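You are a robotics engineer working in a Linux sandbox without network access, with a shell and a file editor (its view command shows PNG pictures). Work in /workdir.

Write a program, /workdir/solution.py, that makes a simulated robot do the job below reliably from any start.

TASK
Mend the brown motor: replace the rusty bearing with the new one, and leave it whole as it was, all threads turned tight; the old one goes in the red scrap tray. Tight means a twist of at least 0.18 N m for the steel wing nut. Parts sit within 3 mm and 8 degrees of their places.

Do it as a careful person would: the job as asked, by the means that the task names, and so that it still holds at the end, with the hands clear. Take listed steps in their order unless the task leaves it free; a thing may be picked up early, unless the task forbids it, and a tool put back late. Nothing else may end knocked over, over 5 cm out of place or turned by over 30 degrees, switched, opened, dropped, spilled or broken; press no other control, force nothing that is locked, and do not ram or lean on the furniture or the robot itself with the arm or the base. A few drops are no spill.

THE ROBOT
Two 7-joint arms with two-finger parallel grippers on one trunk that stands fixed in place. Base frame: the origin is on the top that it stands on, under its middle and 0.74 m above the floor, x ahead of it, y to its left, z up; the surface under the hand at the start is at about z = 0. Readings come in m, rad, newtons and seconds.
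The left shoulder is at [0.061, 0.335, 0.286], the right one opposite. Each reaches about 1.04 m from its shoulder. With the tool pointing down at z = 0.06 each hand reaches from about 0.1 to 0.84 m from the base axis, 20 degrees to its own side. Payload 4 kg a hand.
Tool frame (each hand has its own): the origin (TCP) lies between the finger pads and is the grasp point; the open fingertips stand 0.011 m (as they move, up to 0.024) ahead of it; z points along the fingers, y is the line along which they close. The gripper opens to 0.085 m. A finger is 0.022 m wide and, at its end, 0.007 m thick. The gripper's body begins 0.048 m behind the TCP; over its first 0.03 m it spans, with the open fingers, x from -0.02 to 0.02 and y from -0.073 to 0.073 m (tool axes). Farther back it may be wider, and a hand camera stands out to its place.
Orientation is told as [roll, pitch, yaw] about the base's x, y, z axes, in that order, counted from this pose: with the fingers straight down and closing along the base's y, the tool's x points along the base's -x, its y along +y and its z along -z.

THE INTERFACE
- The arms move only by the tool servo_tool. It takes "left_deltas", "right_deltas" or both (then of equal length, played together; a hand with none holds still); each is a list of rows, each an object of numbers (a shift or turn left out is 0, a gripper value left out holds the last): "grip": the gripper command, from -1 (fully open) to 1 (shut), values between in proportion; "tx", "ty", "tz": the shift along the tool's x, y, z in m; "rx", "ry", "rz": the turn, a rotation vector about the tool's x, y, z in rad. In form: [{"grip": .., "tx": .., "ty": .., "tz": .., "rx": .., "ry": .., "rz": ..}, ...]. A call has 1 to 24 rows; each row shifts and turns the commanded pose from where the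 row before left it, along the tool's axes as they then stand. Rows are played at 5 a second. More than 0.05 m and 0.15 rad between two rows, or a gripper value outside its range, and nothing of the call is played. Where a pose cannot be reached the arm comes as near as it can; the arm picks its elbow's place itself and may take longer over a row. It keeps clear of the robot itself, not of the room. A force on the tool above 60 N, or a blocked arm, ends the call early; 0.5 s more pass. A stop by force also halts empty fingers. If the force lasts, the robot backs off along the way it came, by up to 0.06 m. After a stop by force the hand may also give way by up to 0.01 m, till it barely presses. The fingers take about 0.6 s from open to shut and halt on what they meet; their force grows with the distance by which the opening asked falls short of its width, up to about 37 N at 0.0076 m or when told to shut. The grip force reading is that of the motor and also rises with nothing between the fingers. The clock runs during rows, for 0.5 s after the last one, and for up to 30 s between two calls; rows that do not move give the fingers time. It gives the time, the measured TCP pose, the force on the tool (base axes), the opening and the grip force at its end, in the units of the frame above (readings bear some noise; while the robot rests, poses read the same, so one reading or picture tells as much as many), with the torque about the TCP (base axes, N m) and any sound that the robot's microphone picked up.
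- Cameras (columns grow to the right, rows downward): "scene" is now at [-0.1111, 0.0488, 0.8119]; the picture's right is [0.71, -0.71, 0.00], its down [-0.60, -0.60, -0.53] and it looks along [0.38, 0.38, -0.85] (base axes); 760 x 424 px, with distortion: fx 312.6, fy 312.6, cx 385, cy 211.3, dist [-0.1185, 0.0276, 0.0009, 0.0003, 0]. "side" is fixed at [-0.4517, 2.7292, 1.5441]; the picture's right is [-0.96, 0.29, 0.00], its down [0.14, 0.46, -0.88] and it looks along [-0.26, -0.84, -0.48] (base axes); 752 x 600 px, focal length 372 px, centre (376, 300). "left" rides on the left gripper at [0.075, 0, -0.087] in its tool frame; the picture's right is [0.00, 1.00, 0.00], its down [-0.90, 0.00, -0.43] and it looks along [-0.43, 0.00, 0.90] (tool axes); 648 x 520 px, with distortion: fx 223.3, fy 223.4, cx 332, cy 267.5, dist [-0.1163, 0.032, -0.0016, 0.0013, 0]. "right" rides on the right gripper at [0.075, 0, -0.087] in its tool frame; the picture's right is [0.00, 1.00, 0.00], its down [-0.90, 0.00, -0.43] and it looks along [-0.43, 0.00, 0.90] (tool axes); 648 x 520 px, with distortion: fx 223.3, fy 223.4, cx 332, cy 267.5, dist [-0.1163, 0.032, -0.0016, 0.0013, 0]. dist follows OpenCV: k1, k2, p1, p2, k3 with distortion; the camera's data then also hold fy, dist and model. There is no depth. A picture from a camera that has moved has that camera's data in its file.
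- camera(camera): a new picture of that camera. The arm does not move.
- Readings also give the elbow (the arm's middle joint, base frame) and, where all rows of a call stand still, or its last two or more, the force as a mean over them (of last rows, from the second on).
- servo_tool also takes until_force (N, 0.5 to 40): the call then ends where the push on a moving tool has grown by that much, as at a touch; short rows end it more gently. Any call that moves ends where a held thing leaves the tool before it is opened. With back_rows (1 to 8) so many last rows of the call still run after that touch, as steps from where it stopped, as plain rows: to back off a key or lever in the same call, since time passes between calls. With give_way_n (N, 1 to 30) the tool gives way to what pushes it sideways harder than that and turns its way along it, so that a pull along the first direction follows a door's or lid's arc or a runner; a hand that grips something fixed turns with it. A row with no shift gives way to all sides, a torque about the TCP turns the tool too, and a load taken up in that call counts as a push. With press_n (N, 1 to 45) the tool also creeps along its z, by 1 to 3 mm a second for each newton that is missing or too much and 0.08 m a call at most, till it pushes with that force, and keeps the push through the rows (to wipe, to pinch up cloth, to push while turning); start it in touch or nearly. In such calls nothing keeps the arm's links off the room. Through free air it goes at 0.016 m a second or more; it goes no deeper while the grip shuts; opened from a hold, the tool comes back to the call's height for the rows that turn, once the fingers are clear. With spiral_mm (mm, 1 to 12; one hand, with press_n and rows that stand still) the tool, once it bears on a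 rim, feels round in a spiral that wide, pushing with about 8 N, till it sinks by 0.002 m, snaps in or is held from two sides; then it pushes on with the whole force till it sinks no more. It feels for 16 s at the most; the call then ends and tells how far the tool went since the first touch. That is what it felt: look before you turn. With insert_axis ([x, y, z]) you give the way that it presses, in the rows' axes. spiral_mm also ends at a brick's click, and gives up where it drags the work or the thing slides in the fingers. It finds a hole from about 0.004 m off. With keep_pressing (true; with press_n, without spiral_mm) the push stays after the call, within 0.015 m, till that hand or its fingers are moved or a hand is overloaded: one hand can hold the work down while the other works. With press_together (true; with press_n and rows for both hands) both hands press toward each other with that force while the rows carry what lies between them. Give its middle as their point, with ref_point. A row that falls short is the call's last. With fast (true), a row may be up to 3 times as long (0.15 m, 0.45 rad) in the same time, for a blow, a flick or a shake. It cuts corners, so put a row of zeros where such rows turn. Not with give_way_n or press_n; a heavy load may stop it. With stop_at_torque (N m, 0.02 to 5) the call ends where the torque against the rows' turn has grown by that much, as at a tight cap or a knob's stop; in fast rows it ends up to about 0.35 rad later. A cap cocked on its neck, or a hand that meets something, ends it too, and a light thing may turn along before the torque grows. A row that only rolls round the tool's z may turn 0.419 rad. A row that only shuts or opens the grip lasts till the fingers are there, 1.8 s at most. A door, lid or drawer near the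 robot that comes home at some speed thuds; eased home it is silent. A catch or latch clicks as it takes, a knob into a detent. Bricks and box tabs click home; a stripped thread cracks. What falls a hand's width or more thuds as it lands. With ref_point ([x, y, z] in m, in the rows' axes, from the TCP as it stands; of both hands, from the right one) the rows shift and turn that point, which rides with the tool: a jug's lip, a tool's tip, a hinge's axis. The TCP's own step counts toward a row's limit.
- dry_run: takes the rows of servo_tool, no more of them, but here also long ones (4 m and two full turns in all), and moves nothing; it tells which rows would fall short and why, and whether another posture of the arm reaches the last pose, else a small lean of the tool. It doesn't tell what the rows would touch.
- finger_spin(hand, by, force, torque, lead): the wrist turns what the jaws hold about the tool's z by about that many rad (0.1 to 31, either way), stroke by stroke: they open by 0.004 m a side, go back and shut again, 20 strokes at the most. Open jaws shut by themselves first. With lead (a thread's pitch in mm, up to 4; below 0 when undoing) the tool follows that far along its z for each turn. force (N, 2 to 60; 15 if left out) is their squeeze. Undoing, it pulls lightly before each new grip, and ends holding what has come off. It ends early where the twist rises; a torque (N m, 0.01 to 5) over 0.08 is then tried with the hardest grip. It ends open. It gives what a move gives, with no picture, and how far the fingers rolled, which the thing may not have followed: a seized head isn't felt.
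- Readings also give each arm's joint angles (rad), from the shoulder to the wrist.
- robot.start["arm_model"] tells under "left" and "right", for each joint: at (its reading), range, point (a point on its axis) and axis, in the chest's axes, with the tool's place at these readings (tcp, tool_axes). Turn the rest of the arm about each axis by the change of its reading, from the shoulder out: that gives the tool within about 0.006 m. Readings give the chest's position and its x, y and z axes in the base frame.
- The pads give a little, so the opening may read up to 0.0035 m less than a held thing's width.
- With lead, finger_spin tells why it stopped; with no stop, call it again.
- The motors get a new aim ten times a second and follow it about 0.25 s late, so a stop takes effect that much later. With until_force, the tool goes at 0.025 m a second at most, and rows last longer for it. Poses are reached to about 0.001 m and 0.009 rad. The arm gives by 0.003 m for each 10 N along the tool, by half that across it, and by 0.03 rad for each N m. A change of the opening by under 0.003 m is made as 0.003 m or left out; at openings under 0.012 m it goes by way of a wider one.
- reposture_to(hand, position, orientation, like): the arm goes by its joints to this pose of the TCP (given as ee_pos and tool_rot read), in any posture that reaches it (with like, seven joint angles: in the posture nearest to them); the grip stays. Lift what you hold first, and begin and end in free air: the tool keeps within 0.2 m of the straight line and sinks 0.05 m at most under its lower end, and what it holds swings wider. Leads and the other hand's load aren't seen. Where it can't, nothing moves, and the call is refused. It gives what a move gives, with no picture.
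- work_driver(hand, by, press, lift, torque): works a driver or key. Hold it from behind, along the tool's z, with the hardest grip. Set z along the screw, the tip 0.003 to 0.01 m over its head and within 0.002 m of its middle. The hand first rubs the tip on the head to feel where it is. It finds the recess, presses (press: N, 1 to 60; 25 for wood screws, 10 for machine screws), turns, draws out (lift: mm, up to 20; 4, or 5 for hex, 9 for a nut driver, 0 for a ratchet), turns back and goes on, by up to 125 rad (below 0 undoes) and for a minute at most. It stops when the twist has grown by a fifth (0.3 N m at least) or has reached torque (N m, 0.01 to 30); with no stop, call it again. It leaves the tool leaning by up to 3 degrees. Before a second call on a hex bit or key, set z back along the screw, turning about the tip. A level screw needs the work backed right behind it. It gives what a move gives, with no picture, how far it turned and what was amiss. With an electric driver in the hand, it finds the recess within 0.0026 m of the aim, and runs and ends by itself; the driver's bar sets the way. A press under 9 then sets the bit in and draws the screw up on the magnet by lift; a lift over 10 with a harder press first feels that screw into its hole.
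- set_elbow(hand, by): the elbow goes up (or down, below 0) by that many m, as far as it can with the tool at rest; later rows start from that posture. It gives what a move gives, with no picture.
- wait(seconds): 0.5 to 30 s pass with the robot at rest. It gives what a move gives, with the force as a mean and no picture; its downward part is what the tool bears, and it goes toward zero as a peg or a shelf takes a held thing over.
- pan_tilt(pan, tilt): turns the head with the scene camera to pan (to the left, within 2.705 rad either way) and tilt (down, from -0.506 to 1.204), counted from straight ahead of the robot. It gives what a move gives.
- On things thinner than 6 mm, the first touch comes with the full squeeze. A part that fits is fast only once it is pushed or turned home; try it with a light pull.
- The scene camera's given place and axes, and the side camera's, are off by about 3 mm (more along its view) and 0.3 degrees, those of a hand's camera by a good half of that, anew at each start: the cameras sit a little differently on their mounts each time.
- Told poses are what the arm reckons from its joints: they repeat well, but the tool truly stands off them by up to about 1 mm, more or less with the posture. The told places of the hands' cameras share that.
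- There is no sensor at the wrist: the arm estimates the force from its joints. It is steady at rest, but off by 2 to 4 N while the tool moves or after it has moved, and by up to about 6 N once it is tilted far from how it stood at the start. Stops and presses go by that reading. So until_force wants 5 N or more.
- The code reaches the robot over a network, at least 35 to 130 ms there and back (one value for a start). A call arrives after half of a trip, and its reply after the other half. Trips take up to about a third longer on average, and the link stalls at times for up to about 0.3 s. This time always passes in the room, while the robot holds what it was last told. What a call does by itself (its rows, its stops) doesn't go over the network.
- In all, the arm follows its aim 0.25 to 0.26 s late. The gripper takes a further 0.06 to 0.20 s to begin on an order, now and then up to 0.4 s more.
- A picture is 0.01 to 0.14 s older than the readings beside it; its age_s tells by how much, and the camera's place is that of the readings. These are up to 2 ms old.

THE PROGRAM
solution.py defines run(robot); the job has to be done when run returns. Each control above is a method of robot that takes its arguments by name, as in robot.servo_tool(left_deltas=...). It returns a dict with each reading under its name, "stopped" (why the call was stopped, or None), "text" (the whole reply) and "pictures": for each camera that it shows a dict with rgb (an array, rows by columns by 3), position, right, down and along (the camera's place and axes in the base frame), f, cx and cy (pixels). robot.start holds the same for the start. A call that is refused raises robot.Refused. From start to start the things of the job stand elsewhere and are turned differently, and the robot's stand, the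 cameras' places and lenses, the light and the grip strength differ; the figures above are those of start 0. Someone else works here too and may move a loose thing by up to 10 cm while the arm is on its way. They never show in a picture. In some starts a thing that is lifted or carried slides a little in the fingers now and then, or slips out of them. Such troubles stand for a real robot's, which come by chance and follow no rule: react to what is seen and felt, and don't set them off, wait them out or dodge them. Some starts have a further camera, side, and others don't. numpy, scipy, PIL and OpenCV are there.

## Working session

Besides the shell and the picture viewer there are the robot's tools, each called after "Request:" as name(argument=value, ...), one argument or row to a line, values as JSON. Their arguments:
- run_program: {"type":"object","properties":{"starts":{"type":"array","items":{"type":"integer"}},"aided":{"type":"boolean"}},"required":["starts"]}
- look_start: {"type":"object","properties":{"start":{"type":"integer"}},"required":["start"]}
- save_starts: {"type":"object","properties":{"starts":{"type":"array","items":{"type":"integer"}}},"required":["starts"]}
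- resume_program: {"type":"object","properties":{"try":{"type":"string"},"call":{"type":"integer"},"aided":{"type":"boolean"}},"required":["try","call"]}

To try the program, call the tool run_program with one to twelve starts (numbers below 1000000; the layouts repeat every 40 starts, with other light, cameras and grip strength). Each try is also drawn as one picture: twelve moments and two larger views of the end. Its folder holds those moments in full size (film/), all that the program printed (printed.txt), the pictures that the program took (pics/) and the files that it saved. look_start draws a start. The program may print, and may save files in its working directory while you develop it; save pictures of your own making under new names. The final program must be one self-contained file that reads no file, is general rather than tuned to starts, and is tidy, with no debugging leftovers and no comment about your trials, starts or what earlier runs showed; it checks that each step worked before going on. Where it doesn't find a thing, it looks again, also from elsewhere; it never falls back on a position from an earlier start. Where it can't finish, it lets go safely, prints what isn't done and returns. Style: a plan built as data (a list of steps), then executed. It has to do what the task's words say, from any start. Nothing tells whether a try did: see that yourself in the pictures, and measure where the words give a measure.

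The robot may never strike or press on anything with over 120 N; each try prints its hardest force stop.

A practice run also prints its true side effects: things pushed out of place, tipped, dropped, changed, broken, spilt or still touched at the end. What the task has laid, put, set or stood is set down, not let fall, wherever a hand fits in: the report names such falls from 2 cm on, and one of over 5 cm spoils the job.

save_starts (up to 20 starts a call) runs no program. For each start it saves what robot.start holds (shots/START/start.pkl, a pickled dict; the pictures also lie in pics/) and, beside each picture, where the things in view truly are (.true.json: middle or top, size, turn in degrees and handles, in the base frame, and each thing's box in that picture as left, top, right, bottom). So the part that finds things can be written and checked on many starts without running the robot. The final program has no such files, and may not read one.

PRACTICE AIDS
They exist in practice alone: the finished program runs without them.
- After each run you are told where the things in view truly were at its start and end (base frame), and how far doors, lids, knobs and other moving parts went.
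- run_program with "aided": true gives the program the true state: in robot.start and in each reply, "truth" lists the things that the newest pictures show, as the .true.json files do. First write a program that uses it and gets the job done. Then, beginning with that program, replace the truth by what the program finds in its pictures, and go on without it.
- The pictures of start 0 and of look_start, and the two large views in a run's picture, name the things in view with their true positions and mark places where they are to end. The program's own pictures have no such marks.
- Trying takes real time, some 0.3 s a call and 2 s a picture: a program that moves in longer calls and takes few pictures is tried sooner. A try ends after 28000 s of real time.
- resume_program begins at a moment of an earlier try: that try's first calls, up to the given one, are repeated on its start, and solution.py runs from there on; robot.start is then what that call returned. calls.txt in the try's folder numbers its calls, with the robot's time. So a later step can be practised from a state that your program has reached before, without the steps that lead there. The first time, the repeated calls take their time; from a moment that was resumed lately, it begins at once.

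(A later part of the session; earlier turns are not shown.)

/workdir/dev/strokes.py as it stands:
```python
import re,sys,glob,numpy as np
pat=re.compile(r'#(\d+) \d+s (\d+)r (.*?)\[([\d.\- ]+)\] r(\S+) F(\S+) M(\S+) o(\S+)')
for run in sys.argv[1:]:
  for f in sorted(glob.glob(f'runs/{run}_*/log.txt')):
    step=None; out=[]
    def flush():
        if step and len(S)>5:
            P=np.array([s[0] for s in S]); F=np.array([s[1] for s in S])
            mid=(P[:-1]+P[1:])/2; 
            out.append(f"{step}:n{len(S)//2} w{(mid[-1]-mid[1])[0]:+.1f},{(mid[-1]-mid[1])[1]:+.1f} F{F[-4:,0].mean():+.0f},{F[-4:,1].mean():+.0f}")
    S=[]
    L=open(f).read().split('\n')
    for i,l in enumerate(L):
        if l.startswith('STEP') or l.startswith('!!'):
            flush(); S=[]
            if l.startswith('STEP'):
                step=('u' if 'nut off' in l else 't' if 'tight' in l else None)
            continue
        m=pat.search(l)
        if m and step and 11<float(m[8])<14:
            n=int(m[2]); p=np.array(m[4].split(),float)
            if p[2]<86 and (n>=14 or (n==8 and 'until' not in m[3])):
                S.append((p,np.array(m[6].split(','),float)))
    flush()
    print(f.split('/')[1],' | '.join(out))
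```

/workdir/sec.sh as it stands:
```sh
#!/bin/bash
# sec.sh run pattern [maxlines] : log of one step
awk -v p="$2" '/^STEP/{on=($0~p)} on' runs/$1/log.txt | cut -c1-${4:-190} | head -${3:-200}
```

Request:
run_program(
  starts=[290,299,301,307,311,313,318,320,324,327,331,335],
  aided=true,
)

```text
start 290: the program ran to its end; ended at 1426 s after 704 calls; force stops 0; side effects: none; picture: runs/031_start290/film.png
truly, at the start (base frame, m): new bearing middle [0.265, 0.575, 0.01], turned -75.0 degrees; motor top cover middle [0.484, 0.555, 0.072], turned -135.0 degrees; cream canopy middle [0.484, 0.555, 0.108], turned -135.0 degrees; steel wing nut middle [0.546, 0.494, 0.06], turned -135.0 degrees; steel wing nut middle [0.507, 0.639, 0.06], turned -135.0 degrees; steel wing nut middle [0.401, 0.533, 0.06], turned -135.0 degrees; red scrap tray top [0.226, 0.417, 0.013], turned -135.0 degrees; blue work t-shirt middle [0.258, 0.078, 0.044], its own corners (two of the hem, then the upper outer ends) [[0.186, 0.139, 0.003], [0.278, 0.084, 0.002], [0.113, 0.047, 0.012], [0.252, 0.168, 0.001]], the middle of its top edge [0.313, -0.021, 0.004], 12% lying open; ceiling fan motor middle [0.484, 0.555, 0.071], turned -135.0 degrees; ceiling fan job board middle [0.495, 0.544, 0.016], turned -135.0 degrees; red scrap tray middle [0.226, 0.417, 0.02], turned -135.0 degrees; bright starting coil middle [0.152, -0.11, 0.034], turned -45.0 degrees; ceiling fan leaflet middle [0.685, 0.3, 0.133], turned -131.0 degrees; dark running coil middle [0.103, -0.06, 0.034], turned -45.0 degrees
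truly, at the end (base frame, m): new bearing middle [0.486, 0.555, 0.074], turned -75.0 degrees; motor top cover middle [0.487, 0.555, 0.072], turned -135.0 degrees; cream canopy middle [0.486, 0.554, 0.108], turned -134.0 degrees; steel wing nut middle [0.547, 0.494, 0.06], turned 155.0 degrees; steel wing nut middle [0.509, 0.639, 0.06], turned 133.0 degrees; steel wing nut middle [0.403, 0.533, 0.06], turned 145.0 degrees; rusty bearing middle [0.232, 0.421, 0.019], turned -135.0 degrees; red scrap tray top [0.227, 0.417, 0.013], turned -135.0 degrees; ceiling fan motor middle [0.486, 0.555, 0.071], turned -135.0 degrees; ceiling fan job board middle [0.496, 0.545, 0.016], turned -135.0 degrees; blue work t-shirt middle [0.258, 0.078, 0.044], its own corners (two of the hem, then the upper outer ends) [[0.186, 0.139, 0.003], [0.278, 0.084, 0.002], [0.113, 0.047, 0.012], [0.252, 0.168, 0.001]], the middle of its top edge [0.313, -0.021, 0.004], 12% lying open; red scrap tray middle [0.227, 0.417, 0.02], turned -135.0 degrees; ceiling fan leaflet middle [0.685, 0.3, 0.133], turned -131.0 degrees; bright starting coil middle [0.152, -0.11, 0.034], turned -45.0 degrees; dark running coil middle [0.103, -0.06, 0.034], turned -45.0 degrees
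take the third wing nut off: CHAOS: the held thing left the tool
freeing the hand: the third wing nut slipped out
lay the rusty bearing in the red tray: CHAOS: the held thing left the tool
freeing the hand: the rusty bearing slipped out
lay the rusty bearing in the red tray: the fingers missed the rusty bearing
The motor is mended.

start 299: the program ran to its end; ended at 1590 s after 795 calls; force stops 0; side effects: none; picture: runs/031_start299/film.png
truly, at the start (base frame, m): new bearing middle [0.374, 0.675, 0.012], turned 29.0 degrees; motor top cover middle [0.484, 0.555, 0.072], turned -135.0 degrees; cream canopy middle [0.484, 0.555, 0.108], turned -135.0 degrees; steel wing nut middle [0.546, 0.494, 0.06], turned -135.0 degrees; steel wing nut middle [0.507, 0.639, 0.06], turned -135.0 degrees; steel wing nut middle [0.401, 0.533, 0.06], turned -135.0 degrees; red scrap tray top [0.238, 0.424, 0.013], turned -154.0 degrees; blue work t-shirt middle [0.258, 0.078, 0.044], its own corners (two of the hem, then the upper outer ends) [[0.186, 0.139, 0.003], [0.278, 0.084, 0.002], [0.113, 0.047, 0.012], [0.252, 0.168, 0.001]], the middle of its top edge [0.313, -0.021, 0.004], 12% lying open; ceiling fan motor middle [0.484, 0.555, 0.071], turned -135.0 degrees; ceiling fan job board middle [0.495, 0.544, 0.016], turned -135.0 degrees; bright starting coil middle [0.152, -0.11, 0.034], turned -45.0 degrees; dark running coil middle [0.103, -0.06, 0.034], turned -45.0 degrees; red scrap tray middle [0.238, 0.424, 0.02], turned -154.0 degrees; dark running coil middle [0.117, -0.145, 0.034], turned -45.0 degrees; bright starting coil middle [0.067, -0.095, 0.034], turned -45.0 degrees
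truly, at the end (base frame, m): new bearing middle [0.483, 0.555, 0.074], turned 35.0 degrees; motor top cover middle [0.484, 0.555, 0.072], turned -135.0 degrees; cream canopy middle [0.484, 0.555, 0.108], turned -33.0 degrees; steel wing nut middle [0.544, 0.493, 0.06], turned 125.0 degrees; steel wing nut middle [0.506, 0.638, 0.06], turned 136.0 degrees; steel wing nut middle [0.4, 0.532, 0.06], turned 154.0 degrees; rusty bearing middle [0.243, 0.428, 0.019], turned -116.0 degrees; red scrap tray top [0.238, 0.424, 0.013], turned -154.0 degrees; ceiling fan motor middle [0.483, 0.555, 0.071], turned -135.0 degrees; ceiling fan job board middle [0.495, 0.544, 0.016], turned -135.0 degrees; blue work t-shirt middle [0.258, 0.078, 0.044], its own corners (two of the hem, then the upper outer ends) [[0.186, 0.139, 0.003], [0.278, 0.084, 0.002], [0.113, 0.047, 0.012], [0.252, 0.168, 0.001]], the middle of its top edge [0.313, -0.021, 0.004], 12% lying open; red scrap tray middle [0.238, 0.424, 0.02], turned -154.0 degrees; bright starting coil middle [0.152, -0.11, 0.034], turned -45.0 degrees; ceiling fan leaflet middle [0.757, 0.329, 0.133], turned -140.0 degrees; dark running coil middle [0.103, -0.06, 0.034], turned -45.0 degrees; dark running coil middle [0.117, -0.145, 0.034], turned -45.0 degrees
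take the canopy off: CHAOS: the held thing left the tool
freeing the hand: the canopy slipped out
take the second wing nut off: CHAOS: the held thing left the tool
freeing the hand: the second wing nut slipped out
lay the rusty bearing in the red tray: CHAOS: the held thing left the tool
freeing the hand: the rusty bearing slipped out
fit the new bearing: CHAOS: the held thing left the tool
freeing the hand: the new bearing slipped out
The motor is mended.

start 301: the program ran to its end; ended at 854 s after 452 calls; force stops 0; side effects: none; picture: runs/031_start301/film.png
truly, at the start (base frame, m): new bearing middle [0.347, 0.467, 0.015], turned 122.0 degrees; motor top cover middle [0.484, 0.555, 0.072], turned -135.0 degrees; cream canopy middle [0.484, 0.555, 0.108], turned -135.0 degrees; steel wing nut middle [0.546, 0.494, 0.06], turned -135.0 degrees; steel wing nut middle [0.401, 0.533, 0.06], turned -135.0 degrees; red scrap tray top [0.226, 0.417, 0.013], turned -135.0 degrees; blue work t-shirt middle [0.258, 0.078, 0.044], its own corners (two of the hem, then the upper outer ends) [[0.186, 0.139, 0.003], [0.278, 0.084, 0.002], [0.113, 0.047, 0.012], [0.252, 0.168, 0.001]], the middle of its top edge [0.313, -0.021, 0.004], 12% lying open; bright starting coil middle [0.152, -0.11, 0.034], turned -45.0 degrees; dark running coil middle [0.103, -0.06, 0.034], turned -45.0 degrees; red scrap tray middle [0.226, 0.417, 0.02], turned -135.0 degrees; dark running coil middle [0.117, -0.145, 0.034], turned -45.0 degrees; ceiling fan motor middle [0.484, 0.555, 0.071], turned -135.0 degrees; bright starting coil middle [0.067, -0.095, 0.034], turned -45.0 degrees
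truly, at the end (base frame, m): new bearing middle [0.347, 0.467, 0.015], turned 122.0 degrees; motor top cover middle [0.394, 0.338, 0.033], turned -135.0 degrees; cream canopy middle [0.635, 0.663, 0.021], turned -137.0 degrees; steel wing nut middle [0.653, 0.492, 0.015], turned 32.0 degrees; steel wing nut middle [0.554, 0.71, 0.018], turned 158.0 degrees; steel wing nut middle [0.665, 0.576, 0.018], turned 159.0 degrees; rusty bearing middle [0.303, 0.436, 0.026], turned -54.0 degrees; red scrap tray top [0.226, 0.417, 0.013], turned -135.0 degrees; ceiling fan motor middle [0.484, 0.555, 0.071], turned -135.0 degrees; ceiling fan job board middle [0.495, 0.544, 0.016], turned -135.0 degrees; blue work t-shirt middle [0.258, 0.078, 0.044], its own corners (two of the hem, then the upper outer ends) [[0.186, 0.139, 0.003], [0.278, 0.084, 0.002], [0.113, 0.047, 0.012], [0.252, 0.168, 0.001]], the middle of its top edge [0.313, -0.021, 0.004], 12% lying open; bright starting coil middle [0.152, -0.11, 0.034], turned -45.0 degrees; ceiling fan leaflet middle [0.682, 0.32, 0.133], turned -137.0 degrees; dark running coil middle [0.103, -0.06, 0.034], turned -45.0 degrees; dark running coil middle [0.117, -0.145, 0.034], turned -45.0 degrees; bright starting coil middle [0.067, -0.095, 0.034], turned -45.0 degrees
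take the third wing nut off: CHAOS: the held thing left the tool
freeing the hand: the third wing nut slipped out
take the cover off: CHAOS: the held thing left the tool
freeing the hand: the cover slipped out
lay the rusty bearing in the red tray: CHAOS: the held thing left the tool
freeing the hand: the rusty bearing slipped out
lay the rusty bearing in the red tray: CHAOS: the held thing left the tool
freeing the hand: the rusty bearing slipped out
lay the rusty bearing in the red tray: there is no room to stand the rusty bearing up
lay the rusty bearing in the red tray: there is no room to stand the rusty bearing up
lay the rusty bearing in the red tray: there is no room to stand the rusty bearing up
lay the rusty bearing in the red tray: there is no room to stand the rusty bearing up
lay the rusty bearing in the red tray: there is no room to stand the rusty bearing up
lay the rusty bearing in the red tray: there is no room to stand the rusty bearing up
Not done: lay the rusty bearing in the red tray; see that it lies there; fit the new bearing; put the cover ba

start 307: the program ran to its end; ended at 1783 s after 919 calls; force stops 0; side effects: none; picture: runs/031_start307/film.png
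truly, at the start (base frame, m): new bearing middle [0.367, 0.481, 0.015], turned 116.0 degrees; motor top cover middle [0.484, 0.555, 0.072], turned -135.0 degrees; cream canopy middle [0.484, 0.555, 0.108], turned -135.0 degrees; steel wing nut middle [0.546, 0.494, 0.06], turned -135.0 degrees; steel wing nut middle [0.507, 0.639, 0.06], turned -135.0 degrees; steel wing nut middle [0.401, 0.533, 0.06], turned -135.0 degrees; red scrap tray top [0.226, 0.417, 0.013], turned -135.0 degrees; blue work t-shirt middle [0.258, 0.078, 0.044], its own corners (two of the hem, then the upper outer ends) [[0.186, 0.139, 0.003], [0.278, 0.084, 0.002], [0.113, 0.047, 0.012], [0.252, 0.168, 0.001]], the middle of its top edge [0.313, -0.021, 0.004], 12% lying open; ceiling fan motor middle [0.484, 0.555, 0.071], turned -135.0 degrees; ceiling fan job board middle [0.495, 0.544, 0.016], turned -135.0 degrees; red scrap tray middle [0.226, 0.417, 0.02], turned -135.0 degrees; bright starting coil middle [0.152, -0.11, 0.034], turned -45.0 degrees
truly, at the end (base frame, m): motor top cover middle [0.483, 0.555, 0.072], turned -135.0 degrees; cream canopy middle [0.484, 0.555, 0.108], turned -137.0 degrees; steel wing nut middle [0.545, 0.493, 0.06], turned 128.0 degrees; steel wing nut middle [0.507, 0.638, 0.06], turned 128.0 degrees; steel wing nut middle [0.4, 0.533, 0.06], turned -3.0 degrees; rusty bearing middle [0.233, 0.419, 0.019], turned -10.0 degrees; red scrap tray top [0.227, 0.417, 0.013], turned -135.0 degrees; ceiling fan motor middle [0.484, 0.554, 0.071], turned -135.0 degrees; ceiling fan job board middle [0.495, 0.544, 0.016], turned -135.0 degrees; blue work t-shirt middle [0.258, 0.078, 0.044], its own corners (two of the hem, then the upper outer ends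) [[0.186, 0.139, 0.003], [0.278, 0.084, 0.002], [0.113, 0.047, 0.012], [0.252, 0.168, 0.001]], the middle of its top edge [0.313, -0.021, 0.004], 12% lying open; red scrap tray middle [0.227, 0.417, 0.02], turned -135.0 degrees; ceiling fan leaflet middle [0.695, 0.29, 0.133], turned -144.0 degrees; bright starting coil middle [0.152, -0.11, 0.034], turned -45.0 degrees
take the second wing nut off: CHAOS: the held thing left the tool
freeing the hand: the second wing nut slipped out
lay the rusty bearing in the red tray: CHAOS: the held thing left the tool
freeing the hand: the rusty bearing slipped out
fit the new bearing: CHAOS: the held thing left the tool
freeing the hand: the new bearing slipped out
fit the new bearing: CHAOS: the held thing left the tool
freeing the hand: the new bearing slipped out
put the cover back: CHAOS: the held thing left the tool
freeing the hand: the cover slipped out
set the second wing nut on its stud: stopped in row 10 (left hand): the held thing left the tool; the commande
freeing the hand: the second wing nut slipped out
The motor is mended.

start 311: the program ran to its end; ended at 1357 s after 673 calls; force stops 0; side effects: none; picture: runs/031_start311/film.png
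truly, at the start (base frame, m): new bearing middle [0.352, 0.633, 0.015], turned 127.0 degrees; motor top cover middle [0.484, 0.555, 0.072], turned -135.0 degrees; cream canopy middle [0.484, 0.555, 0.108], turned -135.0 degrees; steel wing nut middle [0.546, 0.494, 0.06], turned -135.0 degrees; steel wing nut middle [0.507, 0.639, 0.06], turned -135.0 degrees; steel wing nut middle [0.401, 0.533, 0.06], turned -135.0 degrees; red scrap tray top [0.226, 0.417, 0.013], turned -135.0 degrees; blue work t-shirt middle [0.258, 0.078, 0.044], its own corners (two of the hem, then the upper outer ends) [[0.186, 0.139, 0.003], [0.278, 0.084, 0.002], [0.113, 0.047, 0.012], [0.252, 0.168, 0.001]], the middle of its top edge [0.313, -0.021, 0.004], 12% lying open; ceiling fan motor middle [0.484, 0.555, 0.071], turned -135.0 degrees; ceiling fan job board middle [0.495, 0.544, 0.016], turned -135.0 degrees; ceiling fan leaflet middle [0.688, 0.305, 0.133], turned -131.0 degrees; red scrap tray middle [0.226, 0.417, 0.02], turned -135.0 degrees; bright starting coil middle [0.152, -0.11, 0.034], turned -45.0 degrees; dark running coil middle [0.103, -0.06, 0.034], turned -45.0 degrees
truly, at the end (base frame, m): new bearing middle [0.484, 0.556, 0.074], turned 126.0 degrees; motor top cover middle [0.485, 0.556, 0.072], turned -135.0 degrees; cream canopy middle [0.484, 0.555, 0.108], turned -133.0 degrees; steel wing nut middle [0.545, 0.494, 0.06], turned 152.0 degrees; steel wing nut middle [0.507, 0.639, 0.06], turned 122.0 degrees; steel wing nut middle [0.4, 0.534, 0.06], turned -30.0 degrees; rusty bearing middle [0.23, 0.422, 0.019], turned -94.0 degrees; red scrap tray top [0.226, 0.417, 0.013], turned -135.0 degrees; ceiling fan motor middle [0.484, 0.556, 0.071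], turned -135.0 degrees; ceiling fan job board middle [0.495, 0.545, 0.016], turned -135.0 degrees; blue work t-shirt middle [0.258, 0.078, 0.044], its own corners (two of the hem, then the upper outer ends) [[0.186, 0.139, 0.003], [0.278, 0.084, 0.002], [0.113, 0.047, 0.012], [0.252, 0.168, 0.001]], the middle of its top edge [0.313, -0.021, 0.004], 12% lying open; red scrap tray middle [0.226, 0.417, 0.02], turned -135.0 degrees; ceiling fan leaflet middle [0.688, 0.305, 0.133], turned -131.0 degrees; bright starting coil middle [0.152, -0.11, 0.034], turned -45.0 degrees; dark running coil middle [0.103, -0.06, 0.034], turned -45.0 degrees
take the second wing nut off: CHAOS: the held thing left the tool
freeing the hand: the second wing nut slipped out
take the third wing nut off: CHAOS: the held thing left the tool
freeing the hand: the third wing nut slipped out
lay the rusty bearing in the red tray: CHAOS: the held thing left the tool
freeing the hand: the rusty bearing slipped out
set the first wing nut on its stud: CHAOS: the held thing left the tool
freeing the hand: the first wing nut slipped out
set the third wing nut on its stud: CHAOS: the held thing left the tool
freeing the hand: the third wing nut slipped out
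The motor is mended.

start 313: the program ran to its end; ended at 1418 s after 683 calls; force stops 0; side effects: none; picture: runs/031_start313/film.png
truly, at the start (base frame, m): new bearing middle [0.421, 0.681, 0.015], turned 55.0 degrees; motor top cover middle [0.484, 0.555, 0.072], turned -135.0 degrees; cream canopy middle [0.484, 0.555, 0.108], turned -135.0 degrees; steel wing nut middle [0.546, 0.494, 0.06], turned -135.0 degrees; steel wing nut middle [0.507, 0.639, 0.06], turned -135.0 degrees; steel wing nut middle [0.401, 0.533, 0.06], turned -135.0 degrees; red scrap tray top [0.226, 0.417, 0.013], turned -135.0 degrees; blue work t-shirt middle [0.258, 0.078, 0.044], its own corners (two of the hem, then the upper outer ends) [[0.186, 0.139, 0.003], [0.278, 0.084, 0.002], [0.113, 0.047, 0.012], [0.252, 0.168, 0.001]], the middle of its top edge [0.313, -0.021, 0.004], 12% lying open; ceiling fan motor middle [0.484, 0.555, 0.071], turned -135.0 degrees; bright starting coil middle [0.152, -0.11, 0.034], turned -45.0 degrees; ceiling fan job board middle [0.495, 0.544, 0.016], turned -135.0 degrees; dark running coil middle [0.103, -0.06, 0.034], turned -45.0 degrees; red scrap tray middle [0.226, 0.417, 0.02], turned -135.0 degrees; dark running coil middle [0.117, -0.145, 0.034], turned -45.0 degrees; bright starting coil middle [0.081, -0.18, 0.034], turned -45.0 degrees
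truly, at the end (base frame, m): new bearing middle [0.485, 0.555, 0.074], turned 53.0 degrees; motor top cover middle [0.485, 0.555, 0.072], turned -136.0 degrees; cream canopy middle [0.485, 0.556, 0.108], turned -138.0 degrees; steel wing nut middle [0.545, 0.493, 0.06], turned 152.0 degrees; steel wing nut middle [0.509, 0.638, 0.06], turned 122.0 degrees; steel wing nut middle [0.401, 0.535, 0.06], turned 144.0 degrees; rusty bearing middle [0.231, 0.419, 0.019], turned 60.0 degrees; red scrap tray top [0.227, 0.417, 0.013], turned -135.0 degrees; ceiling fan motor middle [0.485, 0.555, 0.071], turned -136.0 degrees; ceiling fan job board middle [0.496, 0.545, 0.016], turned -135.0 degrees; blue work t-shirt middle [0.258, 0.078, 0.044], its own corners (two of the hem, then the upper outer ends) [[0.186, 0.139, 0.003], [0.278, 0.084, 0.002], [0.113, 0.047, 0.012], [0.252, 0.168, 0.001]], the middle of its top edge [0.313, -0.021, 0.004], 12% lying open; red scrap tray middle [0.227, 0.417, 0.02], turned -135.0 degrees; bright starting coil middle [0.152, -0.11, 0.034], turned -45.0 degrees; dark running coil middle [0.103, -0.06, 0.034], turned -45.0 degrees; ceiling fan leaflet middle [0.722, 0.296, 0.133], turned -150.0 degrees; dark running coil middle [0.117, -0.145, 0.034], turned -45.0 degrees
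take the third wing nut off: CHAOS: the held thing left the tool
freeing the hand: the third wing nut slipped out
lay the rusty bearing in the red tray: CHAOS: the held thing left the tool
freeing the hand: the rusty bearing slipped out
set the first wing nut on its stud: CHAOS: the held thing left the tool
freeing the hand: the first wing nut slipped out
The motor is mended.

start 318: the program ran to its end; ended at 1545 s after 765 calls; force stops 0; side effects: none; picture: runs/031_start318/film.png
truly, at the start (base frame, m): new bearing middle [0.593, 0.472, 0.015], turned 58.0 degrees; motor top cover middle [0.52, 0.59, 0.072], turned -135.0 degrees; cream canopy middle [0.52, 0.59, 0.108], turned -135.0 degrees; steel wing nut middle [0.581, 0.529, 0.06], turned -135.0 degrees; steel wing nut middle [0.542, 0.674, 0.06], turned -135.0 degrees; steel wing nut middle [0.436, 0.568, 0.06], turned -135.0 degrees; red scrap tray top [0.262, 0.452, 0.013], turned -135.0 degrees; blue work t-shirt middle [0.293, 0.114, 0.044], its own corners (two of the hem, then the upper outer ends) [[0.222, 0.174, 0.003], [0.313, 0.119, 0.002], [0.148, 0.083, 0.012], [0.287, 0.204, 0.001]], the middle of its top edge [0.348, 0.014, 0.004], 12% lying open; ceiling fan motor middle [0.52, 0.59, 0.071], turned -135.0 degrees; ceiling fan job board middle [0.53, 0.58, 0.016], turned -135.0 degrees; bright starting coil middle [0.187, -0.074, 0.034], turned -45.0 degrees; dark running coil middle [0.138, -0.025, 0.034], turned -45.0 degrees; red scrap tray middle [0.262, 0.452, 0.02], turned -135.0 degrees; dark running coil middle [0.152, -0.11, 0.034], turned -45.0 degrees; bright starting coil middle [0.103, -0.06, 0.034], turned -45.0 degrees; bright starting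 coil middle [0.117, -0.145, 0.034], turned -45.0 degrees
truly, at the end (base frame, m): motor top cover middle [0.518, 0.59, 0.072], turned -135.0 degrees; cream canopy middle [0.519, 0.59, 0.108], turned -76.0 degrees; steel wing nut middle [0.58, 0.529, 0.06], turned -104.0 degrees; steel wing nut middle [0.541, 0.673, 0.06], turned 93.0 degrees; steel wing nut middle [0.435, 0.567, 0.06], turned 105.0 degrees; rusty bearing middle [0.266, 0.455, 0.019], turned -78.0 degrees; red scrap tray top [0.262, 0.453, 0.013], turned -135.0 degrees; ceiling fan motor middle [0.519, 0.59, 0.071], turned -135.0 degrees; blue work t-shirt middle [0.293, 0.114, 0.044], its own corners (two of the hem, then the upper outer ends) [[0.222, 0.174, 0.003], [0.313, 0.119, 0.002], [0.148, 0.083, 0.012], [0.287, 0.204, 0.001]], the middle of its top edge [0.348, 0.014, 0.004], 12% lying open; ceiling fan job board middle [0.531, 0.58, 0.016], turned -135.0 degrees; bright starting coil middle [0.187, -0.074, 0.034], turned -45.0 degrees; dark running coil middle [0.138, -0.025, 0.034], turned -45.0 degrees; red scrap tray middle [0.262, 0.453, 0.02], turned -135.0 degrees; dark running coil middle [0.152, -0.11, 0.034], turned -45.0 degrees; bright starting coil middle [0.103, -0.06, 0.034], turned -45.0 degrees; ceiling fan leaflet middle [0.739, 0.325, 0.133], turned -137.0 degrees
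take the canopy off: CHAOS: the held thing left the tool
freeing the hand: the canopy slipped out
take the third wing nut off: CHAOS: the held thing left the tool
freeing the hand: the third wing nut slipped out
lay the rusty bearing in the red tray: CHAOS: the held thing left the tool
freeing the hand: the rusty bearing slipped out
set the second wing nut on its stud: CHAOS: the held thing left the tool
freeing the hand: the second wing nut slipped out
The motor is mended.

start 320: the program ran to its end; ended at 1511 s after 781 calls; force stops 0; side effects: none; picture: runs/031_start320/film.png
truly, at the start (base frame, m): new bearing middle [0.321, 0.605, 0.015], turned 77.0 degrees; motor top cover middle [0.484, 0.555, 0.072], turned -135.0 degrees; cream canopy middle [0.484, 0.555, 0.108], turned -135.0 degrees; steel wing nut middle [0.546, 0.494, 0.06], turned -135.0 degrees; steel wing nut middle [0.507, 0.639, 0.06], turned -135.0 degrees; steel wing nut middle [0.401, 0.533, 0.06], turned -135.0 degrees; red scrap tray top [0.226, 0.417, 0.013], turned -135.0 degrees; blue work t-shirt middle [0.258, 0.078, 0.044], its own corners (two of the hem, then the upper outer ends) [[0.186, 0.139, 0.003], [0.278, 0.084, 0.002], [0.113, 0.047, 0.012], [0.252, 0.168, 0.001]], the middle of its top edge [0.313, -0.021, 0.004], 12% lying open; ceiling fan motor middle [0.484, 0.555, 0.071], turned -135.0 degrees; ceiling fan job board middle [0.495, 0.544, 0.016], turned -135.0 degrees; bright starting coil middle [0.152, -0.11, 0.034], turned -45.0 degrees; ceiling fan leaflet middle [0.687, 0.331, 0.133], turned -136.0 degrees; dark running coil middle [0.103, -0.06, 0.034], turned -45.0 degrees; dark running coil middle [0.117, -0.145, 0.034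], turned -45.0 degrees; bright starting coil middle [0.067, -0.095, 0.034], turned -45.0 degrees; red scrap tray middle [0.226, 0.417, 0.02], turned -135.0 degrees
truly, at the end (base frame, m): new bearing middle [0.483, 0.555, 0.074], turned 76.0 degrees; motor top cover middle [0.483, 0.555, 0.072], turned -135.0 degrees; cream canopy middle [0.484, 0.555, 0.108], turned 162.0 degrees; steel wing nut middle [0.545, 0.494, 0.06], turned -58.0 degrees; steel wing nut middle [0.505, 0.639, 0.06], turned 4.0 degrees; steel wing nut middle [0.4, 0.532, 0.06], turned 129.0 degrees; rusty bearing middle [0.23, 0.419, 0.019], turned 24.0 degrees; red scrap tray top [0.226, 0.417, 0.013], turned -135.0 degrees; ceiling fan motor middle [0.483, 0.555, 0.071], turned -135.0 degrees; ceiling fan job board middle [0.495, 0.545, 0.016], turned -135.0 degrees; blue work t-shirt middle [0.258, 0.078, 0.044], its own corners (two of the hem, then the upper outer ends) [[0.186, 0.139, 0.003], [0.278, 0.084, 0.002], [0.113, 0.047, 0.012], [0.252, 0.168, 0.001]], the middle of its top edge [0.313, -0.021, 0.004], 12% lying open; ceiling fan leaflet middle [0.687, 0.331, 0.133], turned -136.0 degrees; red scrap tray middle [0.226, 0.417, 0.02], turned -135.0 degrees; bright starting coil middle [0.152, -0.11, 0.034], turned -45.0 degrees; dark running coil middle [0.103, -0.06, 0.034], turned -45.0 degrees; dark running coil middle [0.117, -0.145, 0.034], turned -45.0 degrees
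take the canopy off: CHAOS: the held thing left the tool
freeing the hand: the canopy slipped out
take the first wing nut off: stopped in row 9 (left hand): the held thing left the tool; the commanded pose is
freeing the hand: the first wing nut slipped out
lay the rusty bearing in the red tray: CHAOS: the held thing left the tool
freeing the hand: the rusty bearing slipped out
set the third wing nut on its stud: CHAOS: the held thing left the tool
freeing the hand: the third wing nut slipped out
The motor is mended.

start 324: the program ran to its end; ended at 1416 s after 718 calls; force stops 0; side effects: none; picture: runs/031_start324/film.png
truly, at the start (base frame, m): new bearing middle [0.397, 0.454, 0.015], turned -143.0 degrees; motor top cover middle [0.484, 0.555, 0.072], turned -135.0 degrees; cream canopy middle [0.484, 0.555, 0.108], turned -135.0 degrees; steel wing nut middle [0.546, 0.494, 0.06], turned -135.0 degrees; steel wing nut middle [0.507, 0.639, 0.06], turned -135.0 degrees; steel wing nut middle [0.401, 0.533, 0.06], turned -135.0 degrees; red scrap tray top [0.226, 0.417, 0.013], turned -135.0 degrees; blue work t-shirt middle [0.258, 0.078, 0.044], its own corners (two of the hem, then the upper outer ends) [[0.186, 0.139, 0.003], [0.278, 0.084, 0.002], [0.113, 0.047, 0.012], [0.252, 0.168, 0.001]], the middle of its top edge [0.313, -0.021, 0.004], 12% lying open; ceiling fan motor middle [0.484, 0.555, 0.071], turned -135.0 degrees; ceiling fan job board middle [0.495, 0.544, 0.016], turned -135.0 degrees; red scrap tray middle [0.226, 0.417, 0.02], turned -135.0 degrees; ceiling fan leaflet middle [0.714, 0.293, 0.133], turned -145.0 degrees; bright starting coil middle [0.152, -0.11, 0.034], turned -45.0 degrees; dark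 running coil middle [0.103, -0.06, 0.034], turned -45.0 degrees
truly, at the end (base frame, m): motor top cover middle [0.482, 0.556, 0.072], turned -136.0 degrees; cream canopy middle [0.482, 0.555, 0.108], turned -136.0 degrees; steel wing nut middle [0.543, 0.493, 0.06], turned -175.0 degrees; steel wing nut middle [0.507, 0.639, 0.06], turned 154.0 degrees; steel wing nut middle [0.399, 0.535, 0.06], turned 178.0 degrees; rusty bearing middle [0.231, 0.421, 0.019], turned -148.0 degrees; red scrap tray top [0.226, 0.417, 0.013], turned -135.0 degrees; ceiling fan motor middle [0.483, 0.556, 0.071], turned -136.0 degrees; ceiling fan job board middle [0.495, 0.545, 0.016], turned -135.0 degrees; blue work t-shirt middle [0.258, 0.078, 0.044], its own corners (two of the hem, then the upper outer ends) [[0.186, 0.139, 0.003], [0.278, 0.084, 0.002], [0.113, 0.047, 0.012], [0.252, 0.168, 0.001]], the middle of its top edge [0.313, -0.021, 0.004], 12% lying open; red scrap tray middle [0.226, 0.417, 0.02], turned -135.0 degrees; ceiling fan leaflet middle [0.714, 0.293, 0.133], turned -145.0 degrees; bright starting coil middle [0.152, -0.11, 0.034], turned -45.0 degrees; dark running coil middle [0.103, -0.06, 0.034], turned -45.0 degrees
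take the third wing nut off: CHAOS: the held thing left the tool
freeing the hand: the third wing nut slipped out
lay the rusty bearing in the red tray: CHAOS: the held thing left the tool
freeing the hand: the rusty bearing slipped out
fit the new bearing: CHAOS: the held thing left the tool
freeing the hand: the new bearing slipped out
The motor is mended.

start 327: the program ran to its end; ended at 1502 s after 785 calls; force stops 0; side effects: none; picture: runs/031_start327/film.png
truly, at the start (base frame, m): new bearing middle [0.344, 0.435, 0.015], turned 0.0 degrees; motor top cover middle [0.484, 0.555, 0.072], turned -135.0 degrees; cream canopy middle [0.484, 0.555, 0.108], turned -135.0 degrees; steel wing nut middle [0.546, 0.494, 0.06], turned -135.0 degrees; steel wing nut middle [0.507, 0.639, 0.06], turned -135.0 degrees; steel wing nut middle [0.401, 0.533, 0.06], turned -135.0 degrees; red scrap tray top [0.226, 0.417, 0.013], turned -135.0 degrees; blue work t-shirt middle [0.258, 0.079, 0.044], its own corners (two of the hem, then the upper outer ends) [[0.186, 0.139, 0.003], [0.278, 0.084, 0.002], [0.113, 0.047, 0.012], [0.251, 0.169, 0.001]], the middle of its top edge [0.313, -0.021, 0.004], 12% lying open; ceiling fan motor middle [0.484, 0.555, 0.071], turned -135.0 degrees; ceiling fan job board middle [0.495, 0.544, 0.016], turned -135.0 degrees; bright starting coil middle [0.152, -0.11, 0.034], turned -45.0 degrees; dark running coil middle [0.103, -0.06, 0.034], turned -45.0 degrees; dark running coil middle [0.117, -0.145, 0.034], turned -45.0 degrees; red scrap tray middle [0.226, 0.417, 0.02], turned -135.0 degrees; bright starting coil middle [0.081, -0.18, 0.034], turned -45.0 degrees
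truly, at the end (base frame, m): motor top cover middle [0.483, 0.552, 0.072], turned -135.0 degrees; cream canopy middle [0.484, 0.552, 0.108], turned -138.0 degrees; steel wing nut middle [0.545, 0.492, 0.06], turned 109.0 degrees; steel wing nut middle [0.505, 0.636, 0.06], turned 107.0 degrees; steel wing nut middle [0.4, 0.529, 0.06], turned -66.0 degrees; rusty bearing middle [0.234, 0.42, 0.019], turned -102.0 degrees; red scrap tray top [0.226, 0.416, 0.013], turned -135.0 degrees; ceiling fan motor middle [0.483, 0.552, 0.071], turned -134.0 degrees; ceiling fan job board middle [0.495, 0.544, 0.016], turned -135.0 degrees; blue work t-shirt middle [0.258, 0.079, 0.044], its own corners (two of the hem, then the upper outer ends) [[0.186, 0.139, 0.003], [0.278, 0.084, 0.002], [0.113, 0.047, 0.012], [0.251, 0.169, 0.001]], the middle of its top edge [0.313, -0.021, 0.004], 12% lying open; bright starting coil middle [0.152, -0.11, 0.034], turned -45.0 degrees; red scrap tray middle [0.226, 0.416, 0.02], turned -135.0 degrees; dark running coil middle [0.103, -0.06, 0.034], turned -45.0 degrees; dark running coil middle [0.117, -0.145, 0.034], turned -45.0 degrees; ceiling fan leaflet middle [0.763, 0.348, 0.133], turned -134.0 degrees; bright starting coil middle [0.067, -0.095, 0.034], turned -45.0 degrees
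take the second wing nut off: CHAOS: the held thing left the tool
freeing the hand: the second wing nut slipped out
take the third wing nut off: CHAOS: the held thing left the tool
freeing the hand: the third wing nut slipped out
lay the rusty bearing in the red tray: CHAOS: the held thing left the tool
freeing the hand: the rusty bearing slipped out
lay the rusty bearing in the red tray: stopped in row 1 (left hand): the held thing left the tool; the command
lay the rusty bearing in the red tray: the fingers missed the rusty bearing
set the third wing nut on its stud: CHAOS: the held thing left the tool
freeing the hand: the third wing nut slipped out
The motor is mended.

start 331: the program ran to its end; ended at 1451 s after 715 calls; force stops 0; side effects: none; picture: runs/031_start331/film.png
truly, at the start (base frame, m): new bearing middle [0.365, 0.523, 0.015], turned -121.0 degrees; motor top cover middle [0.52, 0.591, 0.072], turned -135.0 degrees; cream canopy middle [0.519, 0.59, 0.108], turned -135.0 degrees; steel wing nut middle [0.581, 0.529, 0.06], turned -135.0 degrees; steel wing nut middle [0.542, 0.674, 0.06], turned -135.0 degrees; steel wing nut middle [0.436, 0.568, 0.06], turned -135.0 degrees; red scrap tray top [0.262, 0.453, 0.013], turned -135.0 degrees; blue work t-shirt middle [0.293, 0.114, 0.044], its own corners (two of the hem, then the upper outer ends) [[0.222, 0.174, 0.003], [0.313, 0.119, 0.002], [0.148, 0.083, 0.012], [0.287, 0.204, 0.001]], the middle of its top edge [0.348, 0.014, 0.004], 12% lying open; bright starting coil middle [0.187, -0.074, 0.034], turned -45.0 degrees; dark running coil middle [0.138, -0.025, 0.034], turned -45.0 degrees; dark running coil middle [0.152, -0.11, 0.034], turned -45.0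 degrees; red scrap tray middle [0.262, 0.453, 0.02], turned -135.0 degrees; bright starting coil middle [0.103, -0.06, 0.034], turned -45.0 degrees; ceiling fan motor middle [0.52, 0.59, 0.071], turned -135.0 degrees; bright starting coil middle [0.117, -0.145, 0.034], turned -45.0 degrees; ceiling fan job board middle [0.53, 0.58, 0.016], turned -135.0 degrees
truly, at the end (base frame, m): motor top cover middle [0.518, 0.59, 0.072], turned -136.0 degrees; cream canopy middle [0.518, 0.591, 0.108], turned 132.0 degrees; steel wing nut middle [0.579, 0.528, 0.06], turned 126.0 degrees; steel wing nut middle [0.542, 0.674, 0.06], turned 116.0 degrees; steel wing nut middle [0.435, 0.569, 0.06], turned 121.0 degrees; rusty bearing middle [0.267, 0.457, 0.019], turned -65.0 degrees; red scrap tray top [0.262, 0.453, 0.013], turned -135.0 degrees; ceiling fan motor middle [0.519, 0.59, 0.071], turned -136.0 degrees; blue work t-shirt middle [0.293, 0.114, 0.044], its own corners (two of the hem, then the upper outer ends) [[0.222, 0.174, 0.003], [0.313, 0.119, 0.002], [0.148, 0.083, 0.012], [0.287, 0.204, 0.001]], the middle of its top edge [0.348, 0.014, 0.004], 12% lying open; ceiling fan job board middle [0.53, 0.58, 0.016], turned -135.0 degrees; bright starting coil middle [0.187, -0.074, 0.034], turned -45.0 degrees; dark running coil middle [0.138, -0.025, 0.034], turned -45.0 degrees; red scrap tray middle [0.262, 0.453, 0.02], turned -135.0 degrees; dark running coil middle [0.152, -0.11, 0.034], turned -45.0 degrees; bright starting coil middle [0.103, -0.06, 0.034], turned -45.0 degrees; ceiling fan leaflet middle [0.775, 0.349, 0.133], turned -133.0 degrees
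take the canopy off: CHAOS: the held thing left the tool
freeing the hand: the canopy slipped out
take the first wing nut off: CHAOS: the held thing left the tool
freeing the hand: the first wing nut slipped out
lay the rusty bearing in the red tray: CHAOS: the held thing left the tool
freeing the hand: the rusty bearing slipped out
lay the rusty bearing in the red tray: CHAOS: the held thing left the tool
freeing the hand: the rusty bearing slipped out
put the canopy back: stopped in row 2 (left hand): the held thing left the tool; the commanded pose is now the
freeing the hand: the canopy slipped out
The motor is mended.

start 335: the program ran to its end; ended at 1581 s after 805 calls; force stops 0; side effects: none; picture: runs/031_start335/film.png
truly, at the start (base frame, m): new bearing middle [0.554, 0.414, 0.015], turned 85.0 degrees; motor top cover middle [0.449, 0.52, 0.072], turned -135.0 degrees; cream canopy middle [0.449, 0.52, 0.108], turned -135.0 degrees; steel wing nut middle [0.51, 0.458, 0.06], turned -135.0 degrees; steel wing nut middle [0.472, 0.603, 0.06], turned -135.0 degrees; steel wing nut middle [0.366, 0.497, 0.06], turned -135.0 degrees; red scrap tray top [0.29, 0.366, 0.013], turned -133.0 degrees; blue work t-shirt middle [0.222, 0.043, 0.044], its own corners (two of the hem, then the upper outer ends) [[0.151, 0.104, 0.003], [0.243, 0.049, 0.002], [0.077, 0.012, 0.012], [0.216, 0.133, 0.001]], the middle of its top edge [0.277, -0.056, 0.004], 12% lying open; ceiling fan motor middle [0.449, 0.52, 0.071], turned -135.0 degrees; ceiling fan job board middle [0.46, 0.509, 0.016], turned -135.0 degrees; red scrap tray middle [0.29, 0.366, 0.02], turned -133.0 degrees
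truly, at the end (base frame, m): new bearing middle [0.447, 0.518, 0.074], turned 86.0 degrees; motor top cover middle [0.446, 0.518, 0.072], turned -135.0 degrees; cream canopy middle [0.448, 0.518, 0.108], turned -136.0 degrees; steel wing nut middle [0.508, 0.456, 0.06], turned -66.0 degrees; steel wing nut middle [0.47, 0.601, 0.06], turned 114.0 degrees; steel wing nut middle [0.364, 0.496, 0.06], turned 75.0 degrees; rusty bearing middle [0.298, 0.366, 0.019], turned -120.0 degrees; red scrap tray top [0.289, 0.367, 0.013], turned -133.0 degrees; ceiling fan motor middle [0.447, 0.518, 0.071], turned -135.0 degrees; ceiling fan job board middle [0.46, 0.509, 0.016], turned -135.0 degrees; red scrap tray middle [0.289, 0.367, 0.02], turned -133.0 degrees; blue work t-shirt middle [0.222, 0.043, 0.044], its own corners (two of the hem, then the upper outer ends) [[0.151, 0.104, 0.003], [0.243, 0.049, 0.002], [0.077, 0.012, 0.012], [0.216, 0.133, 0.001]], the middle of its top edge [0.277, -0.056, 0.004], 12% lying open; ceiling fan leaflet middle [0.681, 0.281, 0.133], turned -140.0 degrees
take the second wing nut off: CHAOS: the held thing left the tool
freeing the hand: the second wing nut slipped out
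lay the rusty bearing in the red tray: CHAOS: the held thing left the tool
freeing the hand: the rusty bearing slipped out
lay the rusty bearing in the red tray: stopped in row 1 (left hand): the held thing left the tool; the command
set the third wing nut on its stud: CHAOS: the held thing left the tool
freeing the hand: the third wing nut slipped out
The motor is mended.
```

```bash
cd /workdir; ls runs | tail -13 | tr '\n' ' '; wc -l solution.py src/*; ./sec.sh 031_start301 'lay the rusty' 400 170 | grep -v '=fit_\|=best_match' | grep -E 'DRY|>|!!|CHAOS|PIC|T:' | head -60; python3 dev/strokes.py 031
```

```text
030_start270 031_start290 031_start299 031_start301 031_start307 031_start311 031_start313 031_start318 031_start320 031_start324 031_start327 031_start331 031_start335   1741 solution.py
   481 src/a_vision.py
   205 src/b_hand.py
   923 src/c_job.py
   102 src/z_dev.py
  3452 total
  #282 PIC v35
 =find_tray v35 [377.5 435.1 356.5] 0.3000 -> [225.5 419.1 13.0]
 >locate rusty bearing
  #285 PIC v36
  #288 PIC v37
 =hemmed_in rusty bearing P([483.9 555.5 68.0] t0.0@0 s0.36 h0) -> False
 =grip_yaw rusty bearing P([483.9 555.5 68.0] t0.0@0 s0.36 h0) -> -3.1450
 >close_on rusty bearing P([483.9 555.5 68.0] t0.0@0 s0.36 h0) -3.1450
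 >settle [483.9 555.5 117.0] .
 >settle [483.9 555.5 92.0] .
 >lay_down [232.7 422.7 13.0] -2.6754
CHAOS rusty bearing row 8 [341.3 480.3 87.7]
  #297 633s 21r  [341.3 480.3 87.7] r0,-4,-2.677 F-0,1,-1 M0.26 o0.0 J-0.5,0.4,-0.0,0.0 CHAOS: the held thing left the tool  T:rusbea[373.0 496.0 15.0]t0y-116 rel[31.7 15
!! lay the rusty bearing in the red tray: CHAOS: the held thing left the tool
 >recover 
!! freeing the hand: the rusty bearing slipped out
 >recover 
  #307 PIC v38
 =find_tray v38 [225.5 421.6 285.1] 0.3000 -> [225.5 417.6 13.0]
 >locate rusty bearing
  #310 PIC v39
  #313 PIC v40
  #316 PIC v41
 =hemmed_in rusty bearing P([372.5 496.6 9.0] t0.0@0 s0.43 h0) -> False
 =grip_yaw rusty bearing P([372.5 496.6 9.0] t0.0@0 s0.43 h0) -> -2.7450
 >close_on rusty bearing P([372.5 496.6 9.0] t0.0@0 s0.43 h0) -2.7450
 >settle [372.5 496.6 58.0] .
 >settle [372.5 496.6 33.0] .
  #321 665s 1r  [372.3 496.8 33.0] r0,-4,-2.747 F-0,0,-1 M0.04 o33.7 J-0.5,0.6,-0.0,0.0   T:rusbea[371.0 496.0 15.0]t0y-119 rel[-1.3 -0.8 -18.0]
 >lay_down [232.7 421.1 13.0] -2.6826
CHAOS rusty bearing row 6 [232.5 422.1 66.0]
  #325 672s 12r  [232.5 422.1 66.0] r-3,-173,-2.681 F1,-0,-1 M-0.01 o0.0 J-0.5,0.4,-0.0,-0.0 CHAOS: the held thing left the tool  T:rusbea[303.0 436.0 26.0]t90y-54 rel[70
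!! lay the rusty bearing in the red tray: CHAOS: the held thing left the tool
 >recover 
!! freeing the hand: the rusty bearing slipped out
 >recover 
  #335 PIC v42
 =find_tray v42 [225.7 421.7 284.6] 0.3000 -> [225.7 417.7 13.0]
 >locate rusty bearing
  #338 PIC v43
  #341 PIC v44
  #344 PIC v45
  #347 PIC v46
 =hemmed_in rusty bearing P([298.1 433.7 26.5] t90.0@36 s0.68 h36) -> False
 >stand_up rusty bearing P([298.1 433.7 26.5] t90.0@36 s0.68 h36)
  #350 PIC v47
  #353 PIC v48
!! lay the rusty bearing in the red tray: there is no room to stand the rusty bearing up
 >recover 
  #357 PIC v49
 =find_tray v49 [224.9 422.7 285.2] 0.3000 -> [226.9 418.7 13.0]
 >locate rusty bearing
  #360 PIC v50
  #363 PIC v51
  #366 PIC v52
 =hemmed_in rusty bearing P([298.1 433.7 26.5] t90.0@36 s0.67 h36) -> False
 >stand_up rusty bearing P([298.1 433.7 26.5] t90.0@36 s0.67 h36)
  #369 PIC v53
  #372 PIC v54
!! lay the rusty bearing in the red tray: there is no room to stand the rusty bearing up
031_start290 u:n12 w+1.4,-1.1 F-1,+1 | u:n12 w-20.9,-27.9 F-2,+0 | u:n12 w+0.4,-0.0 F+1,+0 | t:n12 w-0.6,-0.8 F-0,-2 | t:n12 w-0.2,+0.0 F-0,-2 | t:n12 w+1.5,+0.3 F-2,-2
031_start299 u:n12 w-1.1,-0.1 F+1,+0 | u:n12 w-0.1,+0.0 F-1,+2 | u:n12 w-0.9,-0.2 F+1,+0 | t:n12 w+0.7,+0.5 F-2,-0 | t:n12 w+0.5,-1.1 F+0,+0 | t:n13 w+0.5,-0.2 F-0,-1
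031_start301 u:n12 w+0.3,+0.5 F-2,-0 | u:n12 w+132.0,+21.1 F-1,-1 | u:n12 w-0.6,-0.4 F-1,+0
031_start307 u:n12 w-1.2,-0.1 F-1,-0 | u:n12 w-0.2,+1.3 F-2,-2 | u:n12 w+1.2,+0.3 F-2,+0 | t:n12 w+1.4,-0.2 F-2,+0 | t:n13 w-0.4,-0.8 F+0,+1 | t:n13 w-0.7,-0.7 F-0,+0
031_start311 u:n12 w-0.6,+0.0 F+1,-2 | u:n12 w-0.4,+2.0 F-1,-3 | u:n12 w+0.4,-0.3 F-1,-1 | t:n12 w+0.4,-0.1 F-2,-1 | t:n12 w-0.2,-0.1 F-0,-0 | t:n12 w+0.1,+0.5 F-1,-2
031_start313 u:n12 w-0.9,-0.4 F+0,+0 | u:n12 w-0.3,+0.8 F+0,+0 | u:n12 w+1.2,+0.1 F-1,+0 | t:n12 w+2.3,+0.0 F-1,+0 | t:n12 w+0.2,-0.7 F+2,+0 | t:n12 w-1.1,-0.8 F+2,-0
031_start318 u:n12 w+0.6,-0.2 F-1,+0 | u:n12 w+0.7,-1.7 F-0,-1 | u:n13 w+0.0,+0.1 F-0,+1 | t:n12 w-1.3,-0.3 F+0,+0 | t:n12 w-0.6,+0.7 F+1,-0 | t:n12 w-0.5,+1.0 F+1,+1
031_start320 u:n12 w-1.2,+0.0 F-2,-0 | u:n12 w+0.0,+0.5 F-4,+0 | u:n13 w+0.0,-0.6 F-2,+0 | t:n12 w-0.2,+0.1 F-1,-0 | t:n12 w-0.9,+0.1 F-0,+0 | t:n13 w-1.0,+1.6 F-1,-0
031_start324 u:n12 w-0.0,+0.3 F-2,+0 | u:n12 w-0.2,+0.6 F-2,-3 | u:n13 w+0.1,-0.3 F-0,-1 | t:n12 w-0.2,+1.0 F-3,-1 | t:n13 w-0.6,+0.4 F-2,+0 | t:n12 w-0.6,-0.3 F-0,-1
031_start327 u:n12 w+0.6,-1.0 F-1,+2 | u:n12 w+0.4,-1.1 F-2,+0 | u:n12 w+1.0,-0.8 F-2,+2 | t:n12 w-1.5,-0.4 F+2,+2 | t:n12 w-0.4,-1.1 F+2,+5 | t:n13 w-0.8,-1.0 F+2,+4
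031_start331 u:n12 w+0.2,-0.0 F-2,-1 | u:n12 w+0.1,+0.2 F-2,-1 | u:n12 w+0.7,-0.2 F-3,-1 | t:n12 w-0.7,+0.5 F-1,-2 | t:n12 w-0.6,-0.1 F+0,-1 | t:n13 w-1.3,+0.4 F-0,-2
031_start335 u:n12 w+0.8,-0.6 F-3,-2 | u:n12 w+1.1,-0.1 F-2,-2 | u:n13 w+0.9,-0.7 F-2,-1 | t:n12 w-1.8,+1.2 F-2,+0 | t:n12 w-0.2,-1.0 F-2,+0 | t:n13 w-1.5,-0.8 F-0,-2
```

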